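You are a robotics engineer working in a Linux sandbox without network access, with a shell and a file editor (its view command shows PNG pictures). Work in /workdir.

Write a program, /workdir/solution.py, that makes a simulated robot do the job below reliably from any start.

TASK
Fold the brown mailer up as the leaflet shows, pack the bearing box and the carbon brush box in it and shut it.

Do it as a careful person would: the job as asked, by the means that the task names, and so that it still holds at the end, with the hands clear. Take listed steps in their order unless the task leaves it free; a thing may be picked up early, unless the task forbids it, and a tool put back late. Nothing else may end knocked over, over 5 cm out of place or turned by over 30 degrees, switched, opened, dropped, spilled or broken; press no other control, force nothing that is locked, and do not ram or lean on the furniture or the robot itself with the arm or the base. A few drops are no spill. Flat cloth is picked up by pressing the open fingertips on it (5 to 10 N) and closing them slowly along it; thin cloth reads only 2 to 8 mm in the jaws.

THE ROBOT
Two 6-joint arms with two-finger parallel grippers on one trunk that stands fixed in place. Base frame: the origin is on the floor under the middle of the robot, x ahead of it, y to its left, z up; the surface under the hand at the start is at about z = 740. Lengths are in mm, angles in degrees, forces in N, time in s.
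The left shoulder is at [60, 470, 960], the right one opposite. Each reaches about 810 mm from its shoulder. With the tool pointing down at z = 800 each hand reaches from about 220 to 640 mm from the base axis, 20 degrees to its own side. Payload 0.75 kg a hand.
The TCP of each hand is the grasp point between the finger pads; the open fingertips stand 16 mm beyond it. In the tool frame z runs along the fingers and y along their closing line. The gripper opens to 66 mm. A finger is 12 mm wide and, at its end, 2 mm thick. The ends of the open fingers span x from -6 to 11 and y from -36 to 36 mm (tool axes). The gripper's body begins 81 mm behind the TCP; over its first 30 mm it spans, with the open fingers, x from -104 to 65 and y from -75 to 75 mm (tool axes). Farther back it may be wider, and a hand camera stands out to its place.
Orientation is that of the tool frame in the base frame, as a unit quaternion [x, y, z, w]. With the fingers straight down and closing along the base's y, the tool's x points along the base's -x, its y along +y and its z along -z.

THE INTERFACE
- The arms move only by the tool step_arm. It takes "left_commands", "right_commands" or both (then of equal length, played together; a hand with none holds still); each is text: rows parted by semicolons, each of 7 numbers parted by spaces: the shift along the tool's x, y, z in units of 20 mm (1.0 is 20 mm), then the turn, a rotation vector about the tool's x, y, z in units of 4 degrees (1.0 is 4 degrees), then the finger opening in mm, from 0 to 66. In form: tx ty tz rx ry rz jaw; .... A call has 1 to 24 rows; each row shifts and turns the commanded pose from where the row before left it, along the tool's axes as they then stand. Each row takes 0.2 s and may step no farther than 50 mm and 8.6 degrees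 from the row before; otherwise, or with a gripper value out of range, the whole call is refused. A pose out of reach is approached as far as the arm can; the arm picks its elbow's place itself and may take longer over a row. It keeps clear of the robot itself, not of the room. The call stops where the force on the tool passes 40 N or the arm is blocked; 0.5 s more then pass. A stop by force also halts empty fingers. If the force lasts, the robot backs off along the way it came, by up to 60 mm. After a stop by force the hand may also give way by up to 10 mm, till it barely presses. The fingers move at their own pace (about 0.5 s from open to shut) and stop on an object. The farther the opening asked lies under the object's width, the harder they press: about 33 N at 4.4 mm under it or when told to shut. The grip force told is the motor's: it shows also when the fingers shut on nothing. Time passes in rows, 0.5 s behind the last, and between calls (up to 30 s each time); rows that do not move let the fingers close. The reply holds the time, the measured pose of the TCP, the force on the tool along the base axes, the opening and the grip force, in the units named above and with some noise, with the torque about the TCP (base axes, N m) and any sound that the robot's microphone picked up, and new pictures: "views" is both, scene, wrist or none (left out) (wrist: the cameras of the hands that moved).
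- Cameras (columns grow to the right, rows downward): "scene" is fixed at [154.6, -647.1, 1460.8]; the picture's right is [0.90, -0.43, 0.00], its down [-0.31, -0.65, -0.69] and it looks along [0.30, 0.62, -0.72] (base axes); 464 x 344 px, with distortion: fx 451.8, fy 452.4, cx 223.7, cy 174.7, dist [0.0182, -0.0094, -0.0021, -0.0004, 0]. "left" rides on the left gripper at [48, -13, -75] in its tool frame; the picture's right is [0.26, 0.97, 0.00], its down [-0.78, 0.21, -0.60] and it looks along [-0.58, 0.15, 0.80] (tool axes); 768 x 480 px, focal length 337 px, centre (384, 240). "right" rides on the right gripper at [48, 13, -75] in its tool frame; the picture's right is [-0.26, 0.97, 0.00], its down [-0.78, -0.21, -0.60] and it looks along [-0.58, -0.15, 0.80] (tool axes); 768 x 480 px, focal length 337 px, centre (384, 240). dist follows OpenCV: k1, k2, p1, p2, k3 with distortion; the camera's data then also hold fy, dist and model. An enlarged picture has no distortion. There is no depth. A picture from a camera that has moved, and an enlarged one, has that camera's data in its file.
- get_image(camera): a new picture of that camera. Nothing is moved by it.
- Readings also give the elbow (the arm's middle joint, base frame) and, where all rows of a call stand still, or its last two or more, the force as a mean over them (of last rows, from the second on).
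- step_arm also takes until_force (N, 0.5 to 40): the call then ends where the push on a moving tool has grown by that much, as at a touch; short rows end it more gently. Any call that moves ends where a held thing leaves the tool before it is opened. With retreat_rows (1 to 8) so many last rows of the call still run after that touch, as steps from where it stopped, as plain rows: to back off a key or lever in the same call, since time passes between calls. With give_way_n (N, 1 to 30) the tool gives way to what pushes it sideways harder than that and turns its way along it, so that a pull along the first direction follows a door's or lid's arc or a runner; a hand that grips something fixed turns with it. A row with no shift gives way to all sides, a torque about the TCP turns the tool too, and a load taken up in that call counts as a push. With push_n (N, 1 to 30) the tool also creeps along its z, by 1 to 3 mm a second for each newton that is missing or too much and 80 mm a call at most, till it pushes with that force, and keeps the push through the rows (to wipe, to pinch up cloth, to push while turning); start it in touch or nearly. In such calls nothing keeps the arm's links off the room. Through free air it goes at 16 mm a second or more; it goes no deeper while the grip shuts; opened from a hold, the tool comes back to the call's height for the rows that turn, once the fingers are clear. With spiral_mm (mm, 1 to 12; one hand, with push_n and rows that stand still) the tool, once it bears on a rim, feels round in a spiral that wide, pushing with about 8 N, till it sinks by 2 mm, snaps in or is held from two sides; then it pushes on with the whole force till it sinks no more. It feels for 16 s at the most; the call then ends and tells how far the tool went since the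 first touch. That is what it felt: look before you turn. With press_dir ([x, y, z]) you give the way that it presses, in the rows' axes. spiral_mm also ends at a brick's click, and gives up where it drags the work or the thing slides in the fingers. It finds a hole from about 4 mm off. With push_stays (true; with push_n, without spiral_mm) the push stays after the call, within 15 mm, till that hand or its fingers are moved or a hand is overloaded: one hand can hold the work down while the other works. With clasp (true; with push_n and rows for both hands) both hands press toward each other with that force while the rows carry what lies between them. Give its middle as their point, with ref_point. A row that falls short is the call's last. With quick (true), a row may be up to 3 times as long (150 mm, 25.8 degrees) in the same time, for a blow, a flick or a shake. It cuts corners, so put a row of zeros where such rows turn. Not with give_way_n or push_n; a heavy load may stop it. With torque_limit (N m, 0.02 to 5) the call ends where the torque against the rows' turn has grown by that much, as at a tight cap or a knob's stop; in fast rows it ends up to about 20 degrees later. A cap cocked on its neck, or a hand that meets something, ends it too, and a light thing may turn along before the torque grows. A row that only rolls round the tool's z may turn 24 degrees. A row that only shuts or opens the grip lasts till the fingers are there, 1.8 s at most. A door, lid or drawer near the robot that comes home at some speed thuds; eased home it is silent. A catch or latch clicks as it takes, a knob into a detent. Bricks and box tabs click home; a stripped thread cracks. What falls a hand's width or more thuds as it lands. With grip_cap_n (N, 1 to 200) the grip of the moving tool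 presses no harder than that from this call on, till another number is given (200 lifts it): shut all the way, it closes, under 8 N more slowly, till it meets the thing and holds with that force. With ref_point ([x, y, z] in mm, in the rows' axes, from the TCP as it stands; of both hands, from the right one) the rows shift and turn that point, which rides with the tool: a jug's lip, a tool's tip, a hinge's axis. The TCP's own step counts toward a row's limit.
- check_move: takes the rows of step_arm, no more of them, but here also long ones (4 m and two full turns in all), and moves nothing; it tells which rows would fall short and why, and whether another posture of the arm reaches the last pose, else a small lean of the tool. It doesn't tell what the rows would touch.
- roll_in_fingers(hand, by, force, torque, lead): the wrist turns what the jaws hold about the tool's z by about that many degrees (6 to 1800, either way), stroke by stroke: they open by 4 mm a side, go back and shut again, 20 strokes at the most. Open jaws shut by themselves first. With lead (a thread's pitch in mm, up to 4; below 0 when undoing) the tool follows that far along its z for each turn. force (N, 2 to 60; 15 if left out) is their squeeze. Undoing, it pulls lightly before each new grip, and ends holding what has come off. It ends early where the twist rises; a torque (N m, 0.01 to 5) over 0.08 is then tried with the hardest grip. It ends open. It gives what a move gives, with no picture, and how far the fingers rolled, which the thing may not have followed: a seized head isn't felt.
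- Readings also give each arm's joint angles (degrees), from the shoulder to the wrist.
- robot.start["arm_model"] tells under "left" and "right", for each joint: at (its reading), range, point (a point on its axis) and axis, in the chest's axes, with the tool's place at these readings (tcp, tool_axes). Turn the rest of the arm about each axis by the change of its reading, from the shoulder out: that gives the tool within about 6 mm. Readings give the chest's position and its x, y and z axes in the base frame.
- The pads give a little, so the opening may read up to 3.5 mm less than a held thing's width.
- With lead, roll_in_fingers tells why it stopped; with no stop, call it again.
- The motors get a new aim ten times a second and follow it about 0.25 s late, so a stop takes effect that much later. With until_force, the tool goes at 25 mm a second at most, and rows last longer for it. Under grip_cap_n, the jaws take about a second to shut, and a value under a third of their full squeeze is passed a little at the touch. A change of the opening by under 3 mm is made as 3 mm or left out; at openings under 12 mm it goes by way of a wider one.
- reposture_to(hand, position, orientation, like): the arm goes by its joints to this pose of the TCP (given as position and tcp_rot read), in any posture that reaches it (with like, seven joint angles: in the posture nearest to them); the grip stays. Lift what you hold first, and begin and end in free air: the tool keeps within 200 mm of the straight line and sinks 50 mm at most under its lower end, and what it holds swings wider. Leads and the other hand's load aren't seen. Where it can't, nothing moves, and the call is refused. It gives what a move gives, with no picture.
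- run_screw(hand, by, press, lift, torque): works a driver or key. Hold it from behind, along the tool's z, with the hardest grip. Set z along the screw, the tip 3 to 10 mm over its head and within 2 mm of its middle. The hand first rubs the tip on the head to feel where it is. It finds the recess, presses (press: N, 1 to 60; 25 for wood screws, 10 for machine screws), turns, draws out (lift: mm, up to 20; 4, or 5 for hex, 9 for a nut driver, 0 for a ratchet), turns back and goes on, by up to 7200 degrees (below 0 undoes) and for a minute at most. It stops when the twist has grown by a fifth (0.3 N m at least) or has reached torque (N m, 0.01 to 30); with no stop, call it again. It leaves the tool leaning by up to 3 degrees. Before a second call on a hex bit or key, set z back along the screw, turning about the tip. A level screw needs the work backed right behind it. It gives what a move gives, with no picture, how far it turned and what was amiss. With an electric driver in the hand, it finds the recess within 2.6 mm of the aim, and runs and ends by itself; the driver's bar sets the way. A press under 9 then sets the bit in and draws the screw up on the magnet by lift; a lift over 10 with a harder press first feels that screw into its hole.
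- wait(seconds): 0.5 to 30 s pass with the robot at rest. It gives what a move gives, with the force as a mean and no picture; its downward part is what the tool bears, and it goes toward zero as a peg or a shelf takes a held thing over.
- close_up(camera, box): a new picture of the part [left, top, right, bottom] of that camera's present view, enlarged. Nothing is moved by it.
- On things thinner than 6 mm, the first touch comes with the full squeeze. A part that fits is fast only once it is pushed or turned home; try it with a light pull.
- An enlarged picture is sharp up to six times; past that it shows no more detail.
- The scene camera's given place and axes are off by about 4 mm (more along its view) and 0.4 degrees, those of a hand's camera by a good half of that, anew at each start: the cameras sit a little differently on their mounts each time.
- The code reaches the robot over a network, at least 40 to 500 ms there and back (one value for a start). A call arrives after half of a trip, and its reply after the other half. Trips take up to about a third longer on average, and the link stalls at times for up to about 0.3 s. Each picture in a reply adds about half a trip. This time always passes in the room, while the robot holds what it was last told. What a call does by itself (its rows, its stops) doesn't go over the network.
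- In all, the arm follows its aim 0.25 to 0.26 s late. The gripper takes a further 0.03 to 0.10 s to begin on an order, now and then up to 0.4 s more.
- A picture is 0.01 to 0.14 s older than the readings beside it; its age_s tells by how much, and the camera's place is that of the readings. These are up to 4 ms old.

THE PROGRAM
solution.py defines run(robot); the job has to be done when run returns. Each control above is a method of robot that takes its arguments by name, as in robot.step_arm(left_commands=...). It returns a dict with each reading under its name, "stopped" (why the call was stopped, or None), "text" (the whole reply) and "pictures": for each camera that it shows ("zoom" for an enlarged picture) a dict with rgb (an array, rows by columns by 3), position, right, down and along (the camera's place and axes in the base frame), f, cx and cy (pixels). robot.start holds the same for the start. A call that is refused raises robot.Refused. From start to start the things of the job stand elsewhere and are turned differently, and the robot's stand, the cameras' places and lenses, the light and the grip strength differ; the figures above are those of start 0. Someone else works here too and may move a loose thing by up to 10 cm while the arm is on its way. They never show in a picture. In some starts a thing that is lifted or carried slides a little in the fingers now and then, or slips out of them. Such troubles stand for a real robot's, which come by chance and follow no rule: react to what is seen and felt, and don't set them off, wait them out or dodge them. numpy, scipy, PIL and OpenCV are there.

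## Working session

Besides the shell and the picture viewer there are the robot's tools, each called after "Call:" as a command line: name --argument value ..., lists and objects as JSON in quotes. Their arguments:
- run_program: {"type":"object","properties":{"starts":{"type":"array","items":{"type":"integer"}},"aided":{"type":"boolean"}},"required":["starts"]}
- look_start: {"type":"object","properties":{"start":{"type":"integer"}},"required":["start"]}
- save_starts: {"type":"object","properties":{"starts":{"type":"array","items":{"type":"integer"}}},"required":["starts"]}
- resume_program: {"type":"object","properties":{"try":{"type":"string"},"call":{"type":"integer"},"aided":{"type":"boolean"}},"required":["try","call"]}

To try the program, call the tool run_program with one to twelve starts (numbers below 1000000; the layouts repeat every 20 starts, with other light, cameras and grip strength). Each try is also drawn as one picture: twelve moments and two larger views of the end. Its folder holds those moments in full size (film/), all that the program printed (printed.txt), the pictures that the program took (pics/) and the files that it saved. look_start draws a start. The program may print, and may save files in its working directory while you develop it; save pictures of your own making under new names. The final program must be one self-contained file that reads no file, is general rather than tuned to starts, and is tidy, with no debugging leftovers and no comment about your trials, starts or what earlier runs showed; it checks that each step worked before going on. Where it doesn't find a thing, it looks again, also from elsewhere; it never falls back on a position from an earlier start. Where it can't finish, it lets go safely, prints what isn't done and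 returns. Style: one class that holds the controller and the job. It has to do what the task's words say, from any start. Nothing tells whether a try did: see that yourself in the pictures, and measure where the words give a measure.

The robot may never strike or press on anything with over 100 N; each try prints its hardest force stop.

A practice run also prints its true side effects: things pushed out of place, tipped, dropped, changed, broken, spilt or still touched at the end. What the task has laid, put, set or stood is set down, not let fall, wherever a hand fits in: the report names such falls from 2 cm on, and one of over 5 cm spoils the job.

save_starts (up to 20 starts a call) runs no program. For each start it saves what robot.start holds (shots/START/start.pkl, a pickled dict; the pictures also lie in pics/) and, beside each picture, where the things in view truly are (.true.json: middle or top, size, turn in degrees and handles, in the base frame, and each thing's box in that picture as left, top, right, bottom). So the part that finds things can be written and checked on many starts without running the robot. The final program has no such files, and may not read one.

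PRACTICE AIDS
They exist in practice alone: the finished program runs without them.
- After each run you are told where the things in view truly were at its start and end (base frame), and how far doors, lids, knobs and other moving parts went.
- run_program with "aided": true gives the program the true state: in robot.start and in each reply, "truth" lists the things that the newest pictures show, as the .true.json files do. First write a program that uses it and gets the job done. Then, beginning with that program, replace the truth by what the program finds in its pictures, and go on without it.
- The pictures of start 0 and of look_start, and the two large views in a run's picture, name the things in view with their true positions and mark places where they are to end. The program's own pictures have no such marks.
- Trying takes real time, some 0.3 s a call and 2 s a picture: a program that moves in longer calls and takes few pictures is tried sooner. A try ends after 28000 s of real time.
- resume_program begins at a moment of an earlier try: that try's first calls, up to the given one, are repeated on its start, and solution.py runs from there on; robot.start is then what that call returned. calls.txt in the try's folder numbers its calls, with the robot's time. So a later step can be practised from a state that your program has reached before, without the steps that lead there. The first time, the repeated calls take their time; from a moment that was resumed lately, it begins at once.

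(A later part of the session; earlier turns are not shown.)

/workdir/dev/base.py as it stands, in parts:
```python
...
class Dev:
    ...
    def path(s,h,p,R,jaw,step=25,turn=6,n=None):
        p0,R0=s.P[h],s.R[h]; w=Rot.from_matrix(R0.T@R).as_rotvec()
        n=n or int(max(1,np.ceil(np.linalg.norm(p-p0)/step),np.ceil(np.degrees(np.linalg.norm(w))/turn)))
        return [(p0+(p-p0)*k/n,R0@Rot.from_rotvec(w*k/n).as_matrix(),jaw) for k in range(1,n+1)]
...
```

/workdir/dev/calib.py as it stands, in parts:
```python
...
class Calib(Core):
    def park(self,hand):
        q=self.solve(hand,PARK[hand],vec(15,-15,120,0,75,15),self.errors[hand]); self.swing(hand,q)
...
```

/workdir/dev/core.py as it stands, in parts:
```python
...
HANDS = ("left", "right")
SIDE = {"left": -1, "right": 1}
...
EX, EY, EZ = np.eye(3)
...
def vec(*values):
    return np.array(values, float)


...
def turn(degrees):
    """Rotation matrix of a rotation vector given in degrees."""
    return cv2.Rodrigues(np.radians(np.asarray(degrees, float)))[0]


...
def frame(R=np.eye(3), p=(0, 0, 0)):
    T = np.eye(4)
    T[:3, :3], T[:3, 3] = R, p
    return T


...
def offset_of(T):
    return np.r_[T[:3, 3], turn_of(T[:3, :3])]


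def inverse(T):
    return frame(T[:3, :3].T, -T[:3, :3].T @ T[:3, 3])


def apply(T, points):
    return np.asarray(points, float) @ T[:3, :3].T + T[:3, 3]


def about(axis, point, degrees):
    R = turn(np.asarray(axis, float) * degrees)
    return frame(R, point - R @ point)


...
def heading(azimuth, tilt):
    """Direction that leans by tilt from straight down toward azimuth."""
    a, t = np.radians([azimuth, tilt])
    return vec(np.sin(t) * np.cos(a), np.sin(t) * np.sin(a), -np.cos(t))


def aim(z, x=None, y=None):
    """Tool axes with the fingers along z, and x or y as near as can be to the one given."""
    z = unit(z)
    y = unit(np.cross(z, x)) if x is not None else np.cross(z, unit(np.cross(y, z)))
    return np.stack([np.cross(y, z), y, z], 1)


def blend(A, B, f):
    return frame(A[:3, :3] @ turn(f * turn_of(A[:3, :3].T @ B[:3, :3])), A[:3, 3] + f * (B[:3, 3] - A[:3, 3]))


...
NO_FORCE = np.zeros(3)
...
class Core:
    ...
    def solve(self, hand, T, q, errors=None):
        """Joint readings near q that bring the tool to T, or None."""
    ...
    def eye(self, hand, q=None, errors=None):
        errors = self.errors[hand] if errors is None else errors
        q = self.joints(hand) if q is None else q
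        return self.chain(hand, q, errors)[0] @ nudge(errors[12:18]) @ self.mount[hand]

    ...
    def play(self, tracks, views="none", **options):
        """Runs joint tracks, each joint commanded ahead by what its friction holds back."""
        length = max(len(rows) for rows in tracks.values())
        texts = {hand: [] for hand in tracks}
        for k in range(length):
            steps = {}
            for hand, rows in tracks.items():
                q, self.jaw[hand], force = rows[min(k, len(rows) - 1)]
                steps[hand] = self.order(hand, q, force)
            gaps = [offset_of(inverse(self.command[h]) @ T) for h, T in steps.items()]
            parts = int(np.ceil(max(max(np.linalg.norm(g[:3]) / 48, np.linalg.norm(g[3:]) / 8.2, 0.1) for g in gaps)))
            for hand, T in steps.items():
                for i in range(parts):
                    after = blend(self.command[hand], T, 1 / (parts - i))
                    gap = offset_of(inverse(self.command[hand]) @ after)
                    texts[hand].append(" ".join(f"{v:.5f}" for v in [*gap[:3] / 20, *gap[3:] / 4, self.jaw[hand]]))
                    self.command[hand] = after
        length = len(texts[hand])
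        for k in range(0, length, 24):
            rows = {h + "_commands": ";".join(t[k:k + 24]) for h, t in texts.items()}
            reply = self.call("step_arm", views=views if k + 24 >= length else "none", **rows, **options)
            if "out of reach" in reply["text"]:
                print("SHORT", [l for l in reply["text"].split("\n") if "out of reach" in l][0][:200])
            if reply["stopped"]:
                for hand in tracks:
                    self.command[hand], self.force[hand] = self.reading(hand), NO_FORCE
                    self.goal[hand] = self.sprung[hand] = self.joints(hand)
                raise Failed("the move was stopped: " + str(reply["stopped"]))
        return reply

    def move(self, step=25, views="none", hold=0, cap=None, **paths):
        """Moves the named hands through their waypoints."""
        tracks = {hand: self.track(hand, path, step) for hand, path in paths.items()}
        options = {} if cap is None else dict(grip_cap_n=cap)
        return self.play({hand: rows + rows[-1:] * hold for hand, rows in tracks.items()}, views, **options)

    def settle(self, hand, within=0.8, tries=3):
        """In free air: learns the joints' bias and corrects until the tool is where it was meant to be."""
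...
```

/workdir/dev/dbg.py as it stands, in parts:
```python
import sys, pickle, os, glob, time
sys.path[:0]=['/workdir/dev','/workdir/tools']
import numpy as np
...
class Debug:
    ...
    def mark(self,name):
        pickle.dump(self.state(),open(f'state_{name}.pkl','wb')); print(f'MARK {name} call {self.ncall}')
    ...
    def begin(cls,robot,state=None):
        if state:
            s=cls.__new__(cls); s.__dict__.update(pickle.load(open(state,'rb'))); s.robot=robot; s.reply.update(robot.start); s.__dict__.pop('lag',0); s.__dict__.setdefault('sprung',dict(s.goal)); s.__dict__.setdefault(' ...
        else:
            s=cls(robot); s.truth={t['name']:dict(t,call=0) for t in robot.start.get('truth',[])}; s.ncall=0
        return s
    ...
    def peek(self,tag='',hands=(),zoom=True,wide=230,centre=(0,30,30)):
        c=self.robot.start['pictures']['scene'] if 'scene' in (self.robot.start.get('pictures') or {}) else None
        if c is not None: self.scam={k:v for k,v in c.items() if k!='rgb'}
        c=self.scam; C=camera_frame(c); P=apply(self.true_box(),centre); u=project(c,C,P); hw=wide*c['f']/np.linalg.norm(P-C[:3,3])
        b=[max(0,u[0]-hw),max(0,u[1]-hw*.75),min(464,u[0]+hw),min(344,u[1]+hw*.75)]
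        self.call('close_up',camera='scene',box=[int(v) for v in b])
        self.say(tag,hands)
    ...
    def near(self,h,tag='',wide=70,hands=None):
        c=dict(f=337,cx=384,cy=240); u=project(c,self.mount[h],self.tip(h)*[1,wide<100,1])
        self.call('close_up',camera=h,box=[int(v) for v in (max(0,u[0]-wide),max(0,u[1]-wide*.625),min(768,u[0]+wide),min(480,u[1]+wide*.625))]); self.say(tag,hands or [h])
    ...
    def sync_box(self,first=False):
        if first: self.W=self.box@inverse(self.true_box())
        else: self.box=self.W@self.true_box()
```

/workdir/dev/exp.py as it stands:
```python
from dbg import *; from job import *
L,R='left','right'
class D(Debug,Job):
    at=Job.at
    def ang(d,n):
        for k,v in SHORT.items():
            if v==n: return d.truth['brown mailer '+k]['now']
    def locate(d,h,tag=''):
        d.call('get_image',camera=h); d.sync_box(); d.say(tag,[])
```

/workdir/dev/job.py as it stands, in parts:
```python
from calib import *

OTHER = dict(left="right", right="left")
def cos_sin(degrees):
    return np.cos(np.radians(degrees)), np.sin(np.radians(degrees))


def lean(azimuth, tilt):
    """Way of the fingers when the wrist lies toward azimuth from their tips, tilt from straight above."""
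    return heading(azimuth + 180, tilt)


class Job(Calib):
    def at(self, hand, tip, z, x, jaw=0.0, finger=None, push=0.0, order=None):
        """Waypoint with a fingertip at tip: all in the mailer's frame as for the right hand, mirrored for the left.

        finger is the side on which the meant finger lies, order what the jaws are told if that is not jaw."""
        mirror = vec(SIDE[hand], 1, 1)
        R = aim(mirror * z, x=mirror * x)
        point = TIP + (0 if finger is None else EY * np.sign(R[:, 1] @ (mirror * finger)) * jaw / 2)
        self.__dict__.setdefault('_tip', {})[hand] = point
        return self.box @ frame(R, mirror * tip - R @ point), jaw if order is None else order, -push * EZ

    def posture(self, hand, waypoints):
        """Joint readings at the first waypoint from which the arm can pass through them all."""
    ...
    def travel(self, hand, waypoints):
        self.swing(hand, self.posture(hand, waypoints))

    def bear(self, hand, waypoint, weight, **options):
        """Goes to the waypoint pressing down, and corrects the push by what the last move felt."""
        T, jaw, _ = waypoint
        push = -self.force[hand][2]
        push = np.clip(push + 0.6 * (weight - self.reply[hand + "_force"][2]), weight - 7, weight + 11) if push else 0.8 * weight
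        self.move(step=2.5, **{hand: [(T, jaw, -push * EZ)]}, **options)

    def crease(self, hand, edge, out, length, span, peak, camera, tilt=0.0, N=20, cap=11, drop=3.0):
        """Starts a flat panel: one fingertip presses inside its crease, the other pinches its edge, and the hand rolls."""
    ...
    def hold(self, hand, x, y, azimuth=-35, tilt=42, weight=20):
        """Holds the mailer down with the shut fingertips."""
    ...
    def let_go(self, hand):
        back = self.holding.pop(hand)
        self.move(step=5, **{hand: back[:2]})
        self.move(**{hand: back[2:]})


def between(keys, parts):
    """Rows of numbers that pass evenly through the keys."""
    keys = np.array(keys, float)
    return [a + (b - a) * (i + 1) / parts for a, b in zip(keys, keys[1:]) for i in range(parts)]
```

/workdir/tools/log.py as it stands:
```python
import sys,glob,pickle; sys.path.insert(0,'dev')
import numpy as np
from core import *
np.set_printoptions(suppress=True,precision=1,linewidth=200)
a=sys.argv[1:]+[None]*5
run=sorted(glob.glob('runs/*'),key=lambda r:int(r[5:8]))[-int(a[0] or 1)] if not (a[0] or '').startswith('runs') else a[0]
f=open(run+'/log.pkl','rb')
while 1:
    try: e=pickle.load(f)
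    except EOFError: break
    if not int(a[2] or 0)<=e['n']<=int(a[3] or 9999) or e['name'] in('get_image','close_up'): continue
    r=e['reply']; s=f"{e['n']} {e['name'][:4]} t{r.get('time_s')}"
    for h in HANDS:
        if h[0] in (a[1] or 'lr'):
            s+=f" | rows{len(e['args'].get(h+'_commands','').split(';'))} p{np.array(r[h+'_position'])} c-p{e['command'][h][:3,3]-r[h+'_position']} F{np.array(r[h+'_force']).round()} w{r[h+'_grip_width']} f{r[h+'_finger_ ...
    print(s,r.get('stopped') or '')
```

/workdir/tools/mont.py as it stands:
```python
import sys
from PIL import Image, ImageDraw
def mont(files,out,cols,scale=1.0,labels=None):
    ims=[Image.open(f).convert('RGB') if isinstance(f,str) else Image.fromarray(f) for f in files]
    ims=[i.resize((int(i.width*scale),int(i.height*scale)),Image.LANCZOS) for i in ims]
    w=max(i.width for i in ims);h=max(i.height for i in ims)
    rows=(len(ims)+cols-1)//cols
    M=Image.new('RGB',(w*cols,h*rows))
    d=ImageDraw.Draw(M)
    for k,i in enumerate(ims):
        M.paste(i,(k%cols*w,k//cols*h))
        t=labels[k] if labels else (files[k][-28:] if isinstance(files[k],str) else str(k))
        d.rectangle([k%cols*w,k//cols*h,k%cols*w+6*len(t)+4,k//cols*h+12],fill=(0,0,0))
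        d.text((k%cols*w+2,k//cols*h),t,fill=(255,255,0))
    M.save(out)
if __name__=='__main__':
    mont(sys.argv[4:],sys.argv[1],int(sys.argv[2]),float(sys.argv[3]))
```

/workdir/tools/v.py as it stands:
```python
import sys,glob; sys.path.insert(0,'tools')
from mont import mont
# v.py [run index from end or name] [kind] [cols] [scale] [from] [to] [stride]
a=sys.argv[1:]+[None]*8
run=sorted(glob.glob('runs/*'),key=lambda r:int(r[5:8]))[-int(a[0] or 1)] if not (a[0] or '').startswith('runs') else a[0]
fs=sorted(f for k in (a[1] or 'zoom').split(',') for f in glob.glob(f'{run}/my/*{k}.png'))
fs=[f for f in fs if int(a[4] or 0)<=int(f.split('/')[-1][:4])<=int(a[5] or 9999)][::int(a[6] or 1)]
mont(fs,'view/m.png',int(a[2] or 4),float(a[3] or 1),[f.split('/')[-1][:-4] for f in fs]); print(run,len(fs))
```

View /workdir/runs/031_start17/film.png

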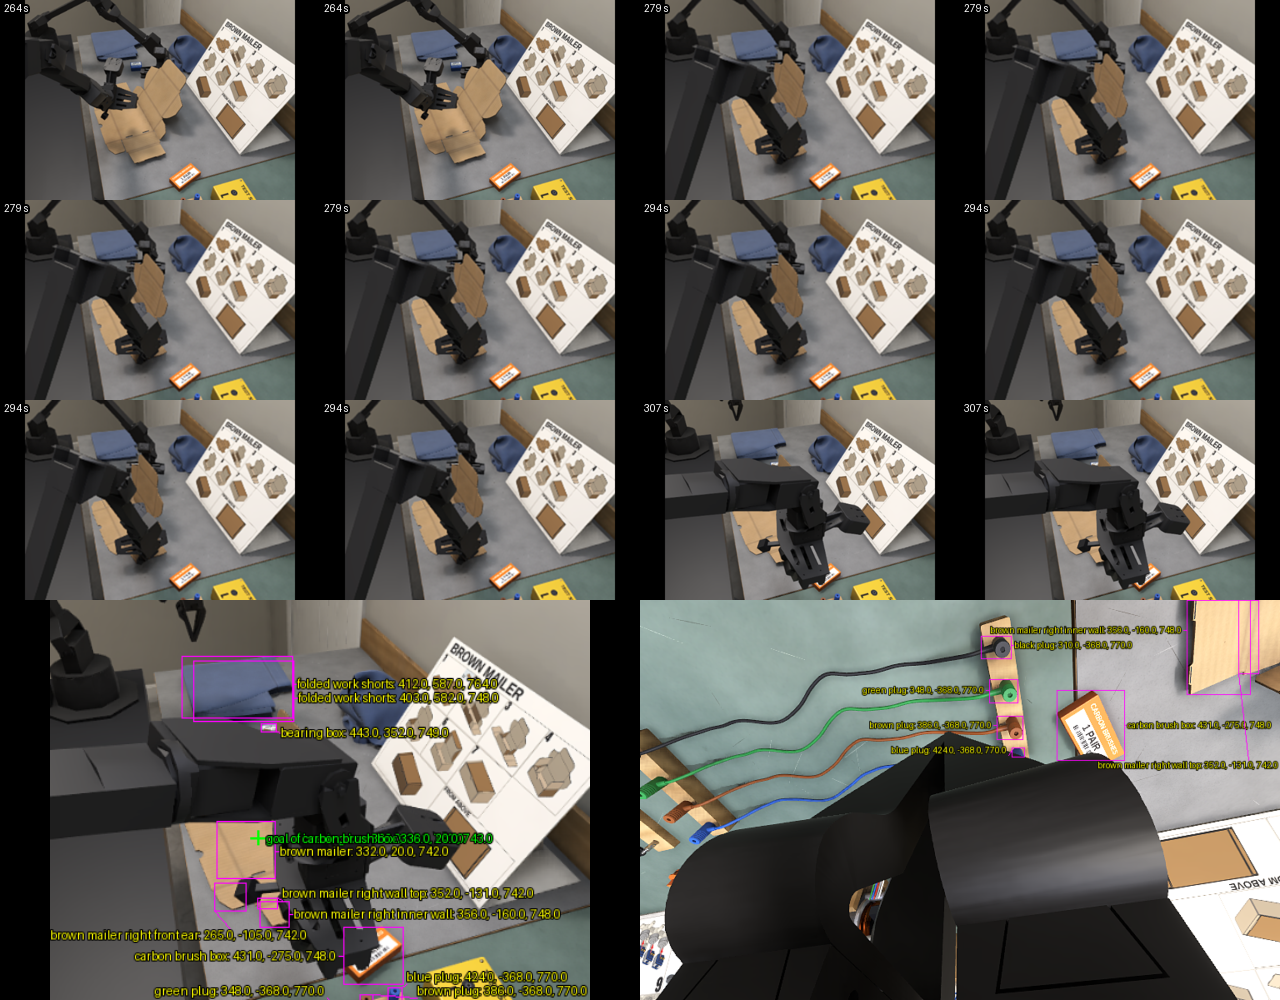

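View /workdir/start0/pics/000_scene.png

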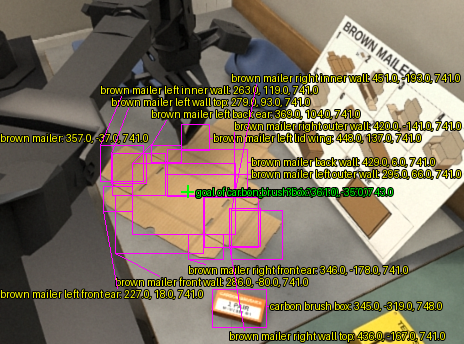

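```bash
cd /workdir
cat > dev/model.py <<'E'
from core import *

BOARD = 3.0
# The right half of the blank, in mm from the middle of its floor: for each panel the one it hangs on, a point of its
# crease, the way it lies from there, and its outline.
HALF_BLANK = {
    "floor": (None, (0, 0), (0, 0), [(93.2, -56.5), (93.2, 56.5)]),
    "front": ("floor", (0, -56.5), (0, -1), [(0, -100.5), (5.4, -102), (9.3, -106), (10.8, -111.4), (90, -111.4), (90, -56.5)]),
    "back": ("floor", (0, 56.5), (0, 1), [(90, 56.5), (90, 111.7)]),
    "lid": ("back", (0, 111.7), (0, 1), [(82, 111.7), (82, 221.1)]),
    "tuck": ("lid", (0, 221.1), (0, 1), [(77.3, 221.1), (77.3, 247.5), (75.6, 256), (70.8, 263), (63.7, 267.8), (55.3, 269.5)]),
    "wing": ("lid", (82, 0), (1, 0), [(82, 114.3), (89, 115.3), (96, 118.5), (104, 125.5), (113, 137.5), (127.3, 160.5),
                                      (127.3, 198), (82, 214.5)]),
    "front ear": ("front", (90, 0), (1, 0), [(90, -109), (116.5, -107.5), (142, -93.5), (142, -63.5), (138, -59.6), (90, -59.6)]),
    "back ear": ("back", (90, 0), (1, 0), [(90, 59.6), (138, 59.6), (142, 63.5), (142, 93.5), (116.5, 107.5), (90, 109)]),
    "outer": ("floor", (93.2, 0), (1, 0), [(93.2, -57.7), (148.3, -57.7), (148.3, 57.7), (93.2, 57.7)]),
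    "top": ("outer", (148.3, 0), (1, 0), [(148.3, -54), (155.1, -53.6), (155.1, 53.6), (148.3, 54)]),
    "inner": ("top", (155.1, 0), (1, 0), [(155.1, -53.6), (207.4, -50.7), (207.4, 50.7), (155.1, 53.6)]),
}


def unfold_blank():
    """All panels by name, each after the one it hangs on: (parent, point of the crease, its axis, outline)."""
    panels = {}
    for name, (parent, point, way, outline) in HALF_BLANK.items():
        right = np.array([(x, y, BOARD / 2) for x, y in outline])
        left = (right * (-1, 1, 1))[::-1]
        if not way[0]:
            panels[name] = parent, vec(*point, BOARD / 2), np.cross((*way, 0), EZ), np.r_[right, left[:-1] if right[0, 0] == 0 else left]
            continue
        for hand, corners in zip(HANDS, (left, right)):
            s = SIDE[hand]
            panels[f"{hand} {name}"] = (parent if parent in panels else f"{hand} {parent}",
                                        vec(s * point[0], 0, BOARD / 2), -s * EY, corners)
    return panels


PANELS = unfold_blank()


def fold_blank(angles):
    """For each panel, the frame that takes it from the flat blank to where these angles of the creases put it."""
    frames = {}
    for name, (parent, point, axis, _) in PANELS.items():
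        frames[name] = frames[parent] @ about(axis, point, angles.get(name, 0.0)) if parent else np.eye(4)
    return frames
E
cat > tools/geo.py <<'E'
import sys,pickle; sys.path[:0]=['/workdir/dev','/workdir/tools']
from model import *
np.set_printoptions(suppress=True,precision=1,linewidth=200)
def hexa(lo,hi,step):
    """surface points of a solid between two rectangles (x0,x1,y0,y1,z)"""
    lo,hi=np.array(lo,float),np.array(hi,float); P=[]
    n=max(1,int(abs(hi[4]-lo[4])/step))
    for k in range(n+1):
        x0,x1,y0,y1,z=lo+(hi-lo)*k/n
        xs=np.linspace(x0,x1,int((x1-x0)/step)+2); ys=np.linspace(y0,y1,int((y1-y0)/step)+2)
        P+=[(x,y,z) for i,x in enumerate(xs) for j,y in enumerate(ys) if k in(0,n) or i in(0,len(xs)-1) or j in(0,len(ys)-1)]
    return np.array(P)
SEC=[(-.5,10,0,1.7,16),(-4,12,.9,5.8,6),(-10,17,2.2,12,-10),(-18,23,4,21,-30),(-27,29,5,26,-50),(-27,29,5,30,-72)]
FT=hexa(SEC[0],SEC[1],1.5); FF=np.concatenate([hexa(a,b,2.5) for a,b in zip(SEC[1:],SEC[2:])])
def box(x0,x1,y0,y1,z0,z1,step=5): return hexa((x0,x1,y0,y1,z0),(x0,x1,y0,y1,z1),step)
BODY=dict(rail=box(-30,30,-75,75,-72,-103),cam=box(38,65,-28,28,-68,-98),d405=np.r_[box(-118,-60,-21,21,-93,-140),box(-60,-30,-15,15,-90,-125)],wrist=box(-35,35,-38,38,-103,-215,8))
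def parts(jaw):
    d=dict(BODY); o=vec(0,jaw/2,0)
    d['tip']=np.r_[FT+o,(FT+o)*[1,-1,1]]; d['fing']=np.r_[FF+o,(FF+o)*[1,-1,1]]
    return d
DF={}
for n,(_,_,_,c) in PANELS.items():
    I=np.ones((1400,1400),np.uint8); cv2.fillPoly(I,[np.round(c[:,:2]*2+700).astype(np.int32)],0); DF[n]=cv2.distanceTransform(I,cv2.DIST_L2,5)/2
def sh(n): return ''.join(w[0] for w in n.split()) if ' ' in n else n
def clear(T,jaw,angles,x0=None):
    """T: tool in box frame"""
    F=fold_blank(angles); out={}
    for k,P in parts(jaw).items():
        W=apply(T,P); out[k,'table']=W[:,2].min()
        if x0: out[k,'stand']=np.hypot(np.maximum(W[:,1]+x0-178,0),np.maximum(W[:,2]-93,0)).min()-15
        for n,G in F.items():
            q=apply(inverse(G),W); u=np.clip(np.round(q[:,:2]*2+700).astype(int),0,1399)
            out[k,sh(n)]=np.hypot(DF[n][u[:,1],u[:,0]],np.abs(q[:,2]-1.5)).min()-1.5
    return out
def between_hands(A,ja,B,jb):
    from scipy.spatial import cKDTree
    a=apply(A,np.concatenate(list(parts(ja).values()))[::3]); b=apply(B,np.concatenate(list(parts(jb).values()))[::3]); return cKDTree(a).query(b)[0].min()
def text(c,lim=8): return ' '.join(f'{a}-{b}:{v:.0f}' for (a,b),v in sorted(c.items(),key=lambda e:e[1]) if v<lim)
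def offline(x0=415,y0=0,yaw=-90,state='/workdir/runs/031_start17/state_back.pkl'):
    import exp
    class Rb: start={}
    d=exp.D.begin(Rb,state); d.box=frame(turn([0,0,yaw]),[x0,y0,740]); d.errors={h:np.zeros(20) for h in HANDS}; return d
def report(d,hand,path,angles,other=None,lim=8,tags=None):
    try: q=d.posture(hand,path)
    except Failed as e: print(e); q=None
    B=inverse(d.box)
    for i,(T,jaw,_) in enumerate(path):
        a=angles[i] if isinstance(angles,list) else angles
        s=''
        if q is not None:
            q=d.solve(hand,T,q); w=apply(T,[0,0,-184]); s=f"q{q.round().astype(int)} R{np.hypot(w[0]-60,abs(w[1]+SIDE[hand]*470)):.0f}"
        if other is not None: s+=f" hands{between_hands(T,jaw,*other[:2]):.0f}"
        print(tags[i] if tags else i,s,text(clear(B@T,jaw,a,d.box[0,3]),lim))
def draw(items,views=((0,90),(90,90),(-50,55)),size=420,scale=1.0,centre=(40,0,80)):
    """items: list of (angles,[(T in box frame,jaw),...]) -> view/g.png ; one row per view"""
    rows=[]
    for az,t in views:
        R=aim(heading(az+180,t),y=-EZ); row=[]
        for angles,hands in items:
            I=np.full((size,size,3),255,np.uint8); pr=lambda P:((P-centre)@R)
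            pts=[];cols=[]
            for n,G in fold_blank(angles).items():
                c=pr(apply(G,PANELS[n][3])); cv2.polylines(I,[np.round(c[:,:2]*scale+size/2).astype(np.int32)],True,(0,90,190),1,cv2.LINE_AA)
            for k,(T,jaw) in enumerate(hands):
                for n,P in parts(jaw).items():
                    u=np.round(pr(apply(T,P))[:,:2]*scale+size/2).astype(int); u=u[(u.min(1)>=0)&(u.max(1)<size)]; I[u[:,1],u[:,0]]=(0,0,0) if k==0 else (0,140,0)
            row.append(I)
        rows.append(np.hstack(row))
    cv2.imwrite('/workdir/view/g.png',np.vstack(rows))
E
cat > /tmp/t.py <<'E'
from geo import *
from job import *
d=offline(415)
# open-jaw scoop of the front wall
def p(th,r,X,tilt,side,off=1.5,jaw=66):
    c,s=cos_sin(th); R=turn(EX*tilt)@turn(EY*side)
    return d.at('right',vec(X,-56.5-r*c-off*s,1.5+r*s-off*c),R@-EZ,R@EX,jaw,-EY)
K=[(0,62,50,30,0),(2,50,50,30,0),(20,47,50,30,0),(45,45,50,25,0),(90,42,50,15,0),(120,44,50,5,0),(147,46,50,0,0)]
for x0 in (400,415,430):
    d=offline(x0); print(x0)
    report(d,'right',[p(*k) for k in K],[dict(back=82,front=max(13,k[0])) for k in K])
E
PYTHONPATH=tools python /tmp/t.py
```

```text
Traceback (most recent call last):
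  File "/tmp/t.py", line 1, in <module>
    from geo import *
  File "/workdir/tools/geo.py", line 2, in <module>
    from model import *
  File "/workdir/dev/model.py", line 1, in <module>
    from core import *
  File "/workdir/dev/core.py", line 1, in <module>
    import cv2
ModuleNotFoundError: No module named 'cv2'
```

```bash
cd /workdir; echo $PYTHONPATH; sed -i '1i import sys; sys.path.insert(0,"/workdir/tools")' /tmp/t.py; python /tmp/t.py
```

```text
400
0 q[ 72  39  96 -43  44  13] R451 rail-stand:-7 tip-table:-1 fing-table:6
1 q[ 70  39  95 -43  44  11] R455 tip-table:1 fing-front:3 tip-front:3 rail-stand:5 fing-table:8
2 q[ 69  38  94 -42  45   9] R457 tip-front:-1 fing-front:2
3 q[ 66  37  91 -32  47  -3] R468 tip-front:-1 fing-front:-0
4 q[ 59  40  80 -16  53 -22] R499 tip-front:-0 fing-front:3
5 q[ 53  46  68  -5  62 -35] R532 tip-front:0 fing-front:6
6 q[ 50  53  59   0  68 -40] R553 rail-lid:-1 fing-lid:-1 tip-front:0 fing-back:2 rail-rw:6 fing-rw:7 tip-back:7
415
0 q[ 70  40  94 -43  43  11] R456 tip-table:-1 fing-table:6 rail-stand:8
1 q[ 68  40  93 -43  43   9] R460 tip-table:1 fing-front:3 tip-front:3 fing-table:8
2 q[ 68  39  93 -41  45   7] R462 tip-front:-1 fing-front:2
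3 q[ 64  38  89 -32  47  -5] R474 tip-front:-1 fing-front:-0
4 q[ 57  41  78 -16  54 -24] R507 tip-front:-0 fing-front:3
5 q[ 52  48  65  -4  64 -36] R541 tip-front:0 fing-front:6
6 q[ 49  55  54   0  71 -41] R563 rail-lid:-1 fing-lid:-1 tip-front:0 fing-back:2 rail-rw:6 fing-rw:7 tip-back:7
430
0 q[ 68  41  93 -43  43   9] R462 tip-table:-1 fing-table:6
1 q[ 67  41  91 -42  43   7] R466 tip-table:1 fing-front:3 tip-front:3 fing-table:8
2 q[ 66  39  91 -41  44   4] R469 tip-front:-1 fing-front:2
3 q[ 63  39  87 -31  47  -7] R481 tip-front:-1 fing-front:-0
4 q[ 56  43  75 -15  55 -26] R516 tip-front:-0 fing-front:3
5 q[ 51  50  60  -4  66 -38] R550 tip-front:0 fing-front:6
6 q[ 48  58  49   0  73 -42] R573 rail-lid:-1 fing-lid:-1 tip-front:0 fing-back:2 rail-rw:6 fing-rw:7 tip-back:7
```

```bash
cd /workdir; python - <<'E'
import re
s=open('dev/core.py').read()
s=s.replace('''            if "out of reach" in reply["text"]:
                print("SHORT", [l for l in reply["text"].split("\\n") if "out of reach" in l][0][:200])
            if reply["stopped"]:
''','''            if reply["stopped"] or "out of reach" in reply["text"]:
''').replace('''str(reply["stopped"]))''','''str(reply["stopped"] or "out of reach"))''')
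open('dev/core.py','w').write(s)
s=open('dev/job.py').read()
s=s.replace("from calib import *","from calib import *\nfrom model import *")
s=s.replace("finger=None, push=0.0, order=None):","finger=None, force=NO_FORCE, order=None):")
s=s.replace("jaw if order is None else order, -push * EZ","jaw if order is None else order, self.box[:3, :3] @ (mirror * force)")
s=s.replace('''

def between(''','''
    def slide(self, target):
        """Drags the mailer to the target under the fingertips that hold it."""
        gap = offset_of(inverse(self.box) @ target)
        n = int(np.ceil((np.linalg.norm(gap[:3]) + 2.5 * abs(gap[5])) / 8))
        shifts = [blend(self.box, target, (k + 1) / n) @ inverse(self.box) for k in range(n)]
        self.move(hold=1, **{hand: [(S @ back[0][0], 0, self.force[hand]) for S in shifts] for hand, back in self.holding.items()})
        self.holding = {hand: [(shifts[-1] @ T, jaw, force) for T, jaw, force in back] for hand, back in self.holding.items()}
        self.box = target


def between(''')
open('dev/job.py','w').write(s)
E
cat > solution.py <<'E'
import sys; sys.path.insert(0,'/workdir/dev')
from exp import *
def run(robot):
    d=D.begin(robot,'/workdir/runs/031_start17/state_back.pkl')
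    for h in HANDS: d.hold(h,115,-12,azimuth=-8,tilt=49,weight=13)
    d.peek('held',HANDS)
    d.slide(d.W@frame(turn([0,0,-90]),[420,0,740])); d.peek('slid',HANDS)
    for h in HANDS: d.let_go(h); d.park(h)
    d.peek('free'); d.sync_box(); d.mark('slid')
    d.crease(L,vec(72,-111.4,0),-EY,55,63,50,EX); d.park(L); d.peek('creased'); d.sync_box(); d.mark('fpre')
E
cat > /tmp/t.py <<'E'
import sys; sys.path.insert(0,"/workdir/tools")
from geo import *
from job import *
def p(th,r,X,tilt,jaw,side=0,off=1.5):
    c,s=cos_sin(th); R=turn(EX*tilt)@turn(EY*-side)
    return d.at('right',vec(X,-56.5-r*c-off*s,1.5+r*s-off*c),R@-EZ,R@-EX,jaw,-EY)
K=[(1,62,65,30,66),(2,50,65,30,66),(20,47,65,32,66),(45,45,65,32,60),(90,42,60,25,30),(120,44,55,22,20),(147,46,50,20,10)]
d=offline(420)
A=[dict(back=82,front=max(13,k[0])) for k in K]
for (x,y,az,t,side) in [(60,-5,0,35,-EY),(70,0,0,40,-EY),(80,8,-5,45,EX),(115,8,0,49,EX)]:
    H=d.at('left',vec(x,y,6),lean(az,t),-side if side[1] else heading(az,90))
    print(x,y,az,t); report(d,'left',[H,H,H],[A[0],A[4],A[6]])
    print([round(between_hands(*p(*k)[:2],*H[:2])) for k in K])
report(d,'right',[p(*k) for k in K],A,H)
E
python /tmp/t.py
```

```text
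60 -5 0 35
0 q[  39   42   94 -124  -32   -7] R458 tip-floor:2 tip-table:5 fing-floor:8
1 q[  39   42   94 -124  -32   -7] R458 tip-floor:2 tip-table:5 fing-floor:8
2 q[  39   42   94 -124  -32   -7] R458 fing-front:-1 fing-lfe:-1 tip-floor:2 tip-table:5 fing-floor:8
[93, 85, 82, 77, 56, 45, 39]
70 0 0 40
0 q[ 36  43  97  69  34 159] R447 tip-floor:2 tip-table:5 cam-lw:6 fing-floor:7
1 q[ 36  43  97  69  34 159] R447 tip-floor:2 tip-table:5 cam-lw:6 fing-floor:7
2 q[ 36  43  97  69  34 159] R447 fing-lfe:-1 fing-front:-1 tip-floor:2 tip-table:5 cam-lw:6 fing-floor:7
[111, 102, 100, 95, 76, 65, 59]
80 8 -5 45
0 q[  34   43  100   82   34 -122] R437 tip-floor:-1 rail-lw:1 tip-table:2 tip-lo:4 fing-floor:5 fing-lo:5
1 q[  34   43  100   82   34 -122] R437 tip-floor:-1 rail-lw:1 tip-table:2 tip-lo:4 fing-floor:5 fing-lo:5
2 q[  34   43  100   82   34 -122] R437 fing-lfe:-1 tip-floor:-1 rail-lw:1 tip-table:2 fing-front:3 tip-lo:4 fing-floor:5 fing-lo:5
[123, 120, 119, 112, 89, 73, 68]
115 8 0 49
0 q[  28   43  103   83   42 -132] R422 tip-lo:-1 tip-table:2 fing-lo:4 fing-table:7
1 q[  28   43  103   83   42 -132] R422 tip-lo:-1 tip-table:2 fing-lo:4 fing-table:7
2 q[  28   43  103   83   42 -132] R422 tip-lo:-1 tip-table:2 fing-lo:4 fing-table:7
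[170, 163, 158, 148, 129, 117, 112]
0 q[ 68  37 100 134 -40  13] R435 hands170 tip-table:0 fing-table:7
1 q[ 66  37  99 135 -40  11] R439 hands163 tip-table:1 fing-front:3 tip-front:3 fing-table:8
2 q[ 67  36  99 133 -42  12] R439 hands158 tip-front:-1 fing-front:1
3 q[ 66  34  98 135 -43   8] R443 hands148 tip-front:-1 fing-front:-1
4 q[ 61  36  91 148 -44  -8] R466 hands129 tip-front:0 fing-front:5
5 q[ 58  39  86 154 -46 -15] R485 hands117 tip-front:0
6 q[ 57  43  81 157 -47 -19] R499 hands112 tip-front:-1
```

Call:
resume_program --try "runs/031_start17" --call 213 --aided true

```text
start 17: the program ran to its end; ended at 376 s after 42 calls; force stops 0; side effects: none; picture: runs/032_start17/film.png
truly, at the start (base frame, mm): brown mailer middle [345.0, 23.0, 741.0], turned -87.0 degrees; bearing box middle [443.0, 352.0, 749.0], turned 171.0 degrees; brown mailer inside top [349.0, 24.0, 743.0], turned -87.0 degrees; carbon brush box middle [431.0, -275.0, 748.0], turned 22.0 degrees; brown mailer right outer wall middle [352.0, -97.0, 741.0], turned to -0.0 degrees (shut 90.0, open 0.0); brown mailer right wall top middle [354.0, -128.0, 741.0], turned to 0.0 degrees (shut 90.0, open 0.0); brown mailer right inner wall middle [356.0, -159.0, 741.0], turned to 0.0 degrees (shut 90.0, open 0.0); brown mailer right front ear middle [269.0, -96.0, 741.0], turned to -0.0 degrees (shut 90.0, open 0.0); brown mailer right back ear middle [434.0, -86.0, 741.0], turned to 0.0 degrees (shut 90.0, open 0.0); brown mailer front wall middle [262.0, 19.0, 741.0], turned to 0.0 degrees (shut 90.0, open 0.0); brown mailer back wall middle [429.0, 28.0, 741.0], turned to -0.0 degrees (shut 90.0, open 0.0); brown mailer left inner wall middle [335.0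, 205.0, 741.0], turned to 0.0 degrees (shut 90.0, open 0.0); brown mailer right lid wing middle [518.0, -69.0, 741.0], turned to 0.0 degrees (shut 90.0, open 0.0); brown mailer left wall top middle [337.0, 175.0, 741.0], turned to 0.0 degrees (shut 90.0, open 0.0); brown mailer left back ear middle [421.0, 143.0, 741.0], turned to 0.0 degrees (shut 90.0, open 0.0); brown mailer left outer wall middle [338.0, 144.0, 741.0], turned to -0.0 degrees (shut 90.0, open 0.0)
truly, at the end (base frame, mm): brown mailer middle [355.0, 25.0, 741.0], turned -90.0 degrees; bearing box middle [443.0, 352.0, 749.0], turned 171.0 degrees; carbon brush box middle [431.0, -275.0, 748.0], turned 22.0 degrees; black plug middle [310.0, -368.0, 770.0], turned -90.0 degrees; green plug middle [348.0, -368.0, 770.0], turned -90.0 degrees; brown plug middle [386.0, -368.0, 770.0], turned -90.0 degrees; blue plug middle [424.0, -368.0, 770.0], turned -90.0 degrees; folded work shorts middle [412.0, 587.0, 764.0], turned -89.0 degrees; folded work shorts middle [403.0, 582.0, 748.0], turned -91.0 degrees; brown mailer right inner wall middle [356.0, -156.0, 748.0], turned to 12.4 degrees (shut 90.0, open 0.0); brown mailer left lid wing middle [455.0, 128.0, 843.0], turned to 4.6 degrees (shut 90.0, open 0.0); brown mailer left front ear middle [273.0, 140.0, 751.0], turned to 1.1 degrees (shut 90.0, open 0.0); brown mailer left outer wall middle [354.0, 146.0, 742.0], turned to 0.4 degrees (shut 90.0, open 0.0); brown mailer right wall top middle [355.0, -127.0, 742.0], turned to 0.6 degrees (shut 90.0, open 0.0); brown mailer right front ear middle [274.0, -90.0, 751.0], turned to 1.2 degrees (shut 90.0, open 0.0); brown mailer right outer wall middle [355.0, -96.0, 742.0], turned to 0.2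 degrees (shut 90.0, open 0.0)
truly, parts that move: brown mailer right outer wall turns from 90 (shut) to 0 (open) degrees: -0 at the start, -0.1 to 2.3 on the way, 0.2 at the end; brown mailer right wall top turns from 90 (shut) to 0 (open) degrees: 0 at the start, 0 to 0.7 on the way, 0.6 at the end; brown mailer right inner wall turns from 90 (shut) to 0 (open) degrees: 0 at the start, 0 to 12.4 on the way, 12.4 at the end; brown mailer right front ear turns from 90 (shut) to 0 (open) degrees: -0 at the start, -0 to 2.2 on the way, 1.2 at the end; brown mailer right back ear turns from 90 (shut) to 0 (open) degrees: 0 at the start, -21.4 to 0 on the way, -8.9 at the end; brown mailer front wall turns from 90 (shut) to 0 (open) degrees: 0 at the start, 0 to 43.9 on the way, 19.1 at the end; brown mailer back wall turns from 90 (shut) to 0 (open) degrees: -0 at the start, -0 to 146.8 on the way, 65.3 at the end; brown mailer left inner wall turns from 90 (shut) to 0 (open) degrees: 0 at the start, 0 to 13.6 on the way, 13.6 at the end
222 held lbe-9 lfe1 li14 lw5 rbe-9 rfe1 ri12 rt1 box[332, 20, 741]-82  l:(-116.6,-13.8,6.2) F(1,-0,14) r:(114.8,-13.9,6.3) F(-0,-0,16)
224 slid B65 lbe-11 li14 lw5 L1 rbe-9 ri12 rt1 box[348, 25, 742]-89  l:(-115.5,-18.1,5.8) F(-4,-8,13) r:(115.7,-13.6,6.3) F(1,-3,12)
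231 free lbe-9 lfe1 li14 lw5 ri12 box[351, 26, 742]-90 
MARK slid call 231
61.8 2:62/6/15 6:62/10/17 .. 42:55/6/20 46:53/8/22 50:52/6/22 B65 F44 lbe-9 lfe1 li14 lw5 rfe1 box[351, 26, 741]-90
255 creased lbe-9 lfe1 li14 lw5 ri12 box[355, 25, 741]-90 
MARK fpre call 255
```

```bash
cd /workdir; python tools/v.py 1 zoom 2 0.9; python tools/log.py 1 lr 221 224
```

```text
runs/032_start17 4
221 step t321.9 | rows1 p[285.  137.4 756.2] c-p[-5.2  5.9 -8.1] F[-0. -1. 14.] w0.0 f16.6 | rows2 p[ 319.5 -101.8  753.1] c-p[-4.6 -5.9 -8.6] F[-0.  0. 16.] w0.0 f15.0 
223 step t326.1 | rows15 p[388.3 121.3 753.8] c-p[ 5.3  2.  -4.1] F[-8.  4. 13.] w0.0 f16.3 | rows15 p[ 391.8 -120.   752.7] c-p[ 2.  -3.  -5.6] F[-2. -1. 12.] w0.0 f15.2 
```

View /workdir/view/m.png

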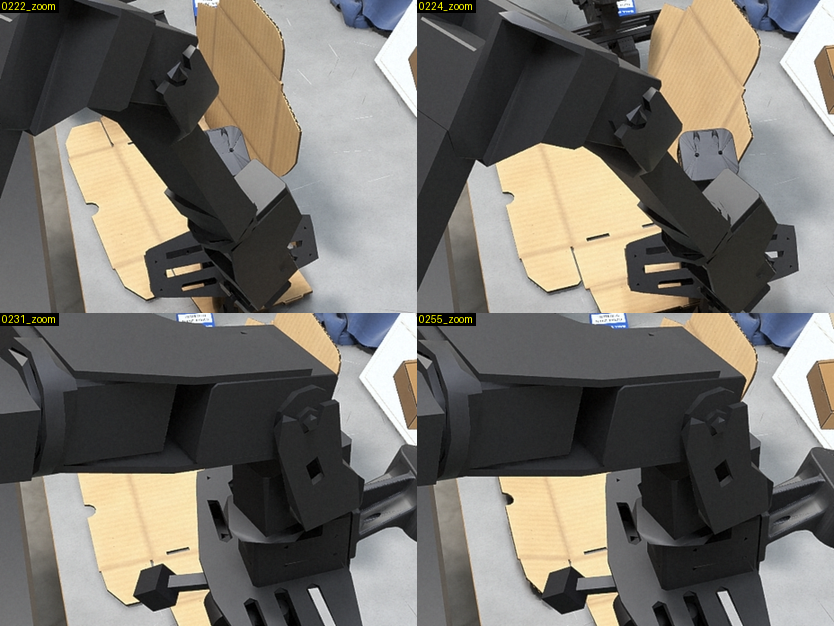

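```bash
cd /workdir
python - <<'E'
s=open('dev/job.py').read()
a=s.index("    def slide(self"); b=s.index("\n\ndef between(")
s=s[:a]+s[b:]
open('dev/job.py','w').write(s)
E
cat > solution.py <<'E'
import sys; sys.path.insert(0,'/workdir/dev')
from exp import *
def run(robot):
    d=D.begin(robot,'/workdir/runs/010_start17/state_cal.pkl')
    h=L; d.sync_box()
    for tilt,dx,target in ((35,0,(385,10,-65)),(30,3,(380,0,-100)),(40,-3,(350,10,-90))):
        c,s=cos_sin(tilt)
        def p(X,z,jaw): return d.at(h,vec(86.5+X-5.25*c,0,z+5.25*s),lean(0,tilt),EX,jaw)
        d.travel(h,[p(0,90,58),p(0,0,58)])
        d.move(left=[p(dx,30,58),p(dx,8,58)]); d.settle(h)
        d.move(left=[p(dx,3,58)],step=3); d.bear(h,p(dx,2,58),7); d.bear(h,p(dx,2,58),7); d.near(h,'down',130)
        for x in (-3,3,0): d.bear(h,p(dx+x*1.3,2,58),7)
        d.near(h,'wiggled',130)
        d.bear(h,p(dx,2,25),7,cap=12,hold=4); print('width',d.reply[h+'_grip_width'],d.reply[h+'_finger_force']); d.near(h,'shut',130)
        T=p(dx,7,25)[0]; d.move(left=[(T,25,NO_FORCE)],step=2); d.near(h,'lifted',130)
        goal=d.W@frame(turn([0,0,target[2]]),[target[0],target[1],740]); rel=inverse(d.box)@T
        d.move(left=[(blend(d.box,goal,f)@rel,25,NO_FORCE) for f in np.linspace(0,1,9)[1:]],step=8); d.box=goal; print('width',d.reply[h+'_grip_width']); d.near(h,'moved',130)
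        d.move(left=[p(dx,3,25),p(dx,3,50),p(dx,3,50),p(dx,3,50),p(dx,12,50)],step=3,cap=200); d.move(left=[p(dx,80,50)]); d.locate(h,'end')
E
```

```text
(no output)
```

Call:
resume_program --try "runs/010_start17" --call 42 --aided true

```text
start 17: the program crashed; ended at 81 s after 16 calls; force stops 0; side effects: none; picture: runs/033_start17/film.png
truly, at the start (base frame, mm): brown mailer middle [345.0, 23.0, 741.0], turned -87.0 degrees; bearing box middle [443.0, 352.0, 749.0], turned 171.0 degrees; brown mailer inside top [349.0, 24.0, 743.0], turned -87.0 degrees; carbon brush box middle [431.0, -275.0, 748.0], turned 22.0 degrees; brown mailer right outer wall middle [352.0, -97.0, 741.0], turned to -0.0 degrees (shut 90.0, open 0.0); brown mailer right wall top middle [354.0, -128.0, 741.0], turned to 0.0 degrees (shut 90.0, open 0.0); brown mailer right inner wall middle [356.0, -159.0, 741.0], turned to 0.0 degrees (shut 90.0, open 0.0); brown mailer right front ear middle [269.0, -96.0, 741.0], turned to -0.0 degrees (shut 90.0, open 0.0); brown mailer right back ear middle [434.0, -86.0, 741.0], turned to 0.0 degrees (shut 90.0, open 0.0); brown mailer front wall middle [262.0, 19.0, 741.0], turned to 0.0 degrees (shut 90.0, open 0.0); brown mailer back wall middle [429.0, 28.0, 741.0], turned to -0.0 degrees (shut 90.0, open 0.0); brown mailer left inner wall middle [335.0, 205.0, 741.0], turned to 0.0 degrees (shut 90.0, open 0.0); brown mailer right lid wing middle [518.0, -69.0, 741.0], turned to 0.0 degrees (shut 90.0, open 0.0); brown mailer left wall top middle [337.0, 175.0, 741.0], turned to 0.0 degrees (shut 90.0, open 0.0); brown mailer left back ear middle [421.0, 143.0, 741.0], turned to 0.0 degrees (shut 90.0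, open 0.0); brown mailer left outer wall middle [338.0, 144.0, 741.0], turned to -0.0 degrees (shut 90.0, open 0.0)
truly, at the end (base frame, mm): brown mailer middle [352.0, 15.0, 742.0], turned -82.0 degrees; bearing box middle [443.0, 352.0, 749.0], turned 171.0 degrees; brown mailer inside top [356.0, 16.0, 743.0], turned -82.0 degrees; carbon brush box middle [431.0, -275.0, 748.0], turned 22.0 degrees; brown mailer left outer wall middle [336.0, 135.0, 742.0], turned to 0.0 degrees (shut 90.0, open 0.0); brown mailer left wall top middle [332.0, 166.0, 742.0], turned to -0.0 degrees (shut 90.0, open 0.0); brown mailer left back ear middle [419.0, 140.0, 742.0], turned to 0.0 degrees (shut 90.0, open 0.0); brown mailer left inner wall middle [328.0, 196.0, 742.0], turned to -0.0 degrees (shut 90.0, open 0.0); brown mailer back wall middle [435.0, 26.0, 742.0], turned to -0.1 degrees (shut 90.0, open 0.0); brown mailer front wall middle [269.0, 4.0, 742.0], turned to 0.0 degrees (shut 90.0, open 0.0); brown mailer lid middle [517.0, 37.0, 742.0], turned to 0.0 degrees (shut 90.0, open 0.0); brown mailer right outer wall middle [368.0, -105.0, 742.0], turned to 0.7 degrees (shut 90.0, open 0.0); black plug middle [310.0, -368.0, 770.0], turned -90.0 degrees; green plug middle [348.0, -368.0, 770.0], turned -90.0 degrees; brown mailer right back ear middle [449.0, -88.0, 742.0], turned to 0.6 degrees (shut 90.0, open 0.0); brown mailer right front ear middle [285.0, -110.0, 742.0], turned to 0.9 degrees (shut 90.0, open 0.0)
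truly, parts that move: brown mailer right outer wall turns from 90 (shut) to 0 (open) degrees: -0 at the start, -0 to 0.7 on the way, 0.7 at the end; brown mailer right wall top turns from 90 (shut) to 0 (open) degrees: 0 at the start, 0 to 0 on the way, 0 at the end; brown mailer right inner wall turns from 90 (shut) to 0 (open) degrees: 0 at the start, 0 to 0 on the way, 0 at the end; brown mailer right front ear turns from 90 (shut) to 0 (open) degrees: -0 at the start, -0 to 0.9 on the way, 0.9 at the end; brown mailer right back ear turns from 90 (shut) to 0 (open) degrees: 0 at the start, 0 to 0.6 on the way, 0.6 at the end; brown mailer front wall turns from 90 (shut) to 0 (open) degrees: 0 at the start, 0 to 0 on the way, 0 at the end; brown mailer back wall turns from 90 (shut) to 0 (open) degrees: -0 at the start, -0.1 to -0 on the way, -0.1 at the end; brown mailer left inner wall turns from 90 (shut) to 0 (open) degrees: 0 at the start, 0 to 0 on the way, -0 at the end
49 down  box[345, 24, 741]-87  l:(-84.1,1.0,3.4) F(3,3,8)
53 wiggled  box[342, 25, 741]-87  l:(-85.8,-1.6,3.2) F(-6,-4,14)
width 34.5 10.2
55 shut  box[343, 23, 742]-87  l:(-82.1,-1.8,5.1) F(-1,-0,-1)
57 lifted  box[344, 22, 745]-87 tilt1  l:(-81.4,-1.2,9.7) F(-1,-1,-3)
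Traceback (most recent call last):
  File "solution.py", line 17, in run
    d.move(left=[(blend(d.box,goal,f)@rel,25,NO_FORCE) for f in np.linspace(0,1,9)[1:]],step=8); d.box=goal; print('width',d.reply[h+'_grip_width']); d.near(h,'moved',130)
    ~~~~~~^^^^^^^^^^^^^^^^^^^^^^^^^^^^^^^^^^^^^^^^^^^^^^^^^^^^^^^^^^^^^^^^^^^^^^^^^^^^^^^^^^^^^
  File "/workdir/dev/core.py", line 307, in move
    return self.play({hand: rows + rows[-1:] * hold for hand, rows in tracks.items()}, views, **options)
           ~~~~~~~~~^^^^^^^^^^^^^^^^^^^^^^^^^^^^^^^^^^^^^^^^^^^^^^^^^^^^^^^^^^^^^^^^^^^^^^^^^^^^^^^^^^^^
  File "/workdir/dev/core.py", line 300, in play
    raise Failed("the move was stopped: " + str(reply["stopped"] or "out of reach"))
core.Failed: the move was stopped: stopped in row 6 (left hand): the held thing left the tool; the commanded pose is now the measured one
```

```bash
cd /workdir; python tools/v.py 1 zoom 2 0.9; python tools/log.py 1 l 45 58
```

```text
runs/033_start17 4
45 step t66.7 | rows1 p[332.2 109.  761.9] c-p[ 3.6 -3.8  4.1] F[-3.  2.  2.] w58.0 f0.1 
46 step t67.9 | rows2 p[333.3 109.6 756.5] c-p[ 4.  -3.7  4.1] F[-2.  2.  2.] w58.0 f0.1 
47 step t68.9 | rows1 p[332.6 110.7 754.3] c-p[-2.7  2.6 -2.8] F[ 1. -2.  4.] w58.0 f0.5 
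48 step t69.9 | rows1 p[332.4 110.9 754.1] c-p[-3.4  3.6 -4.2] F[ 3. -3.  8.] w58.0 f0.9 
50 step t71.5 | rows2 p[332.2 108.3 754.3] c-p[-0.3 -4.2 -0.5] F[-2.  6.  7.] w58.0 f0.2 
51 step t73.0 | rows4 p[329.  113.  754.5] c-p[ 3.3 -0.1 10.1] F[ 2. -5.  1.] w58.0 f0.3 
52 step t74.2 | rows2 p[329.7 112.4 753.9] c-p[ 0.6 -2.6 -2.9] F[-5.  6. 14.] w57.8 f0.1 
54 step t76.5 | rows5 p[329.7 108.8 755.7] c-p[ 5.8 -6.2 13. ] F[-0.  1. -1.] w34.5 f10.2 
56 step t78.3 | rows3 p[330.5 108.1 760.2] c-p[ 7.8 -9.1 21.7] F[-1.  1. -3.] w34.2 f11.7 
58 step t81.2 | rows8 p[336.4  92.5 761.6] c-p[  6.  -12.    4.7] F[-0.  1. -1.] w24.8 f0.0 stopped in row 6 (left hand): the held thing left the tool; the commanded pose is now the measured one
```

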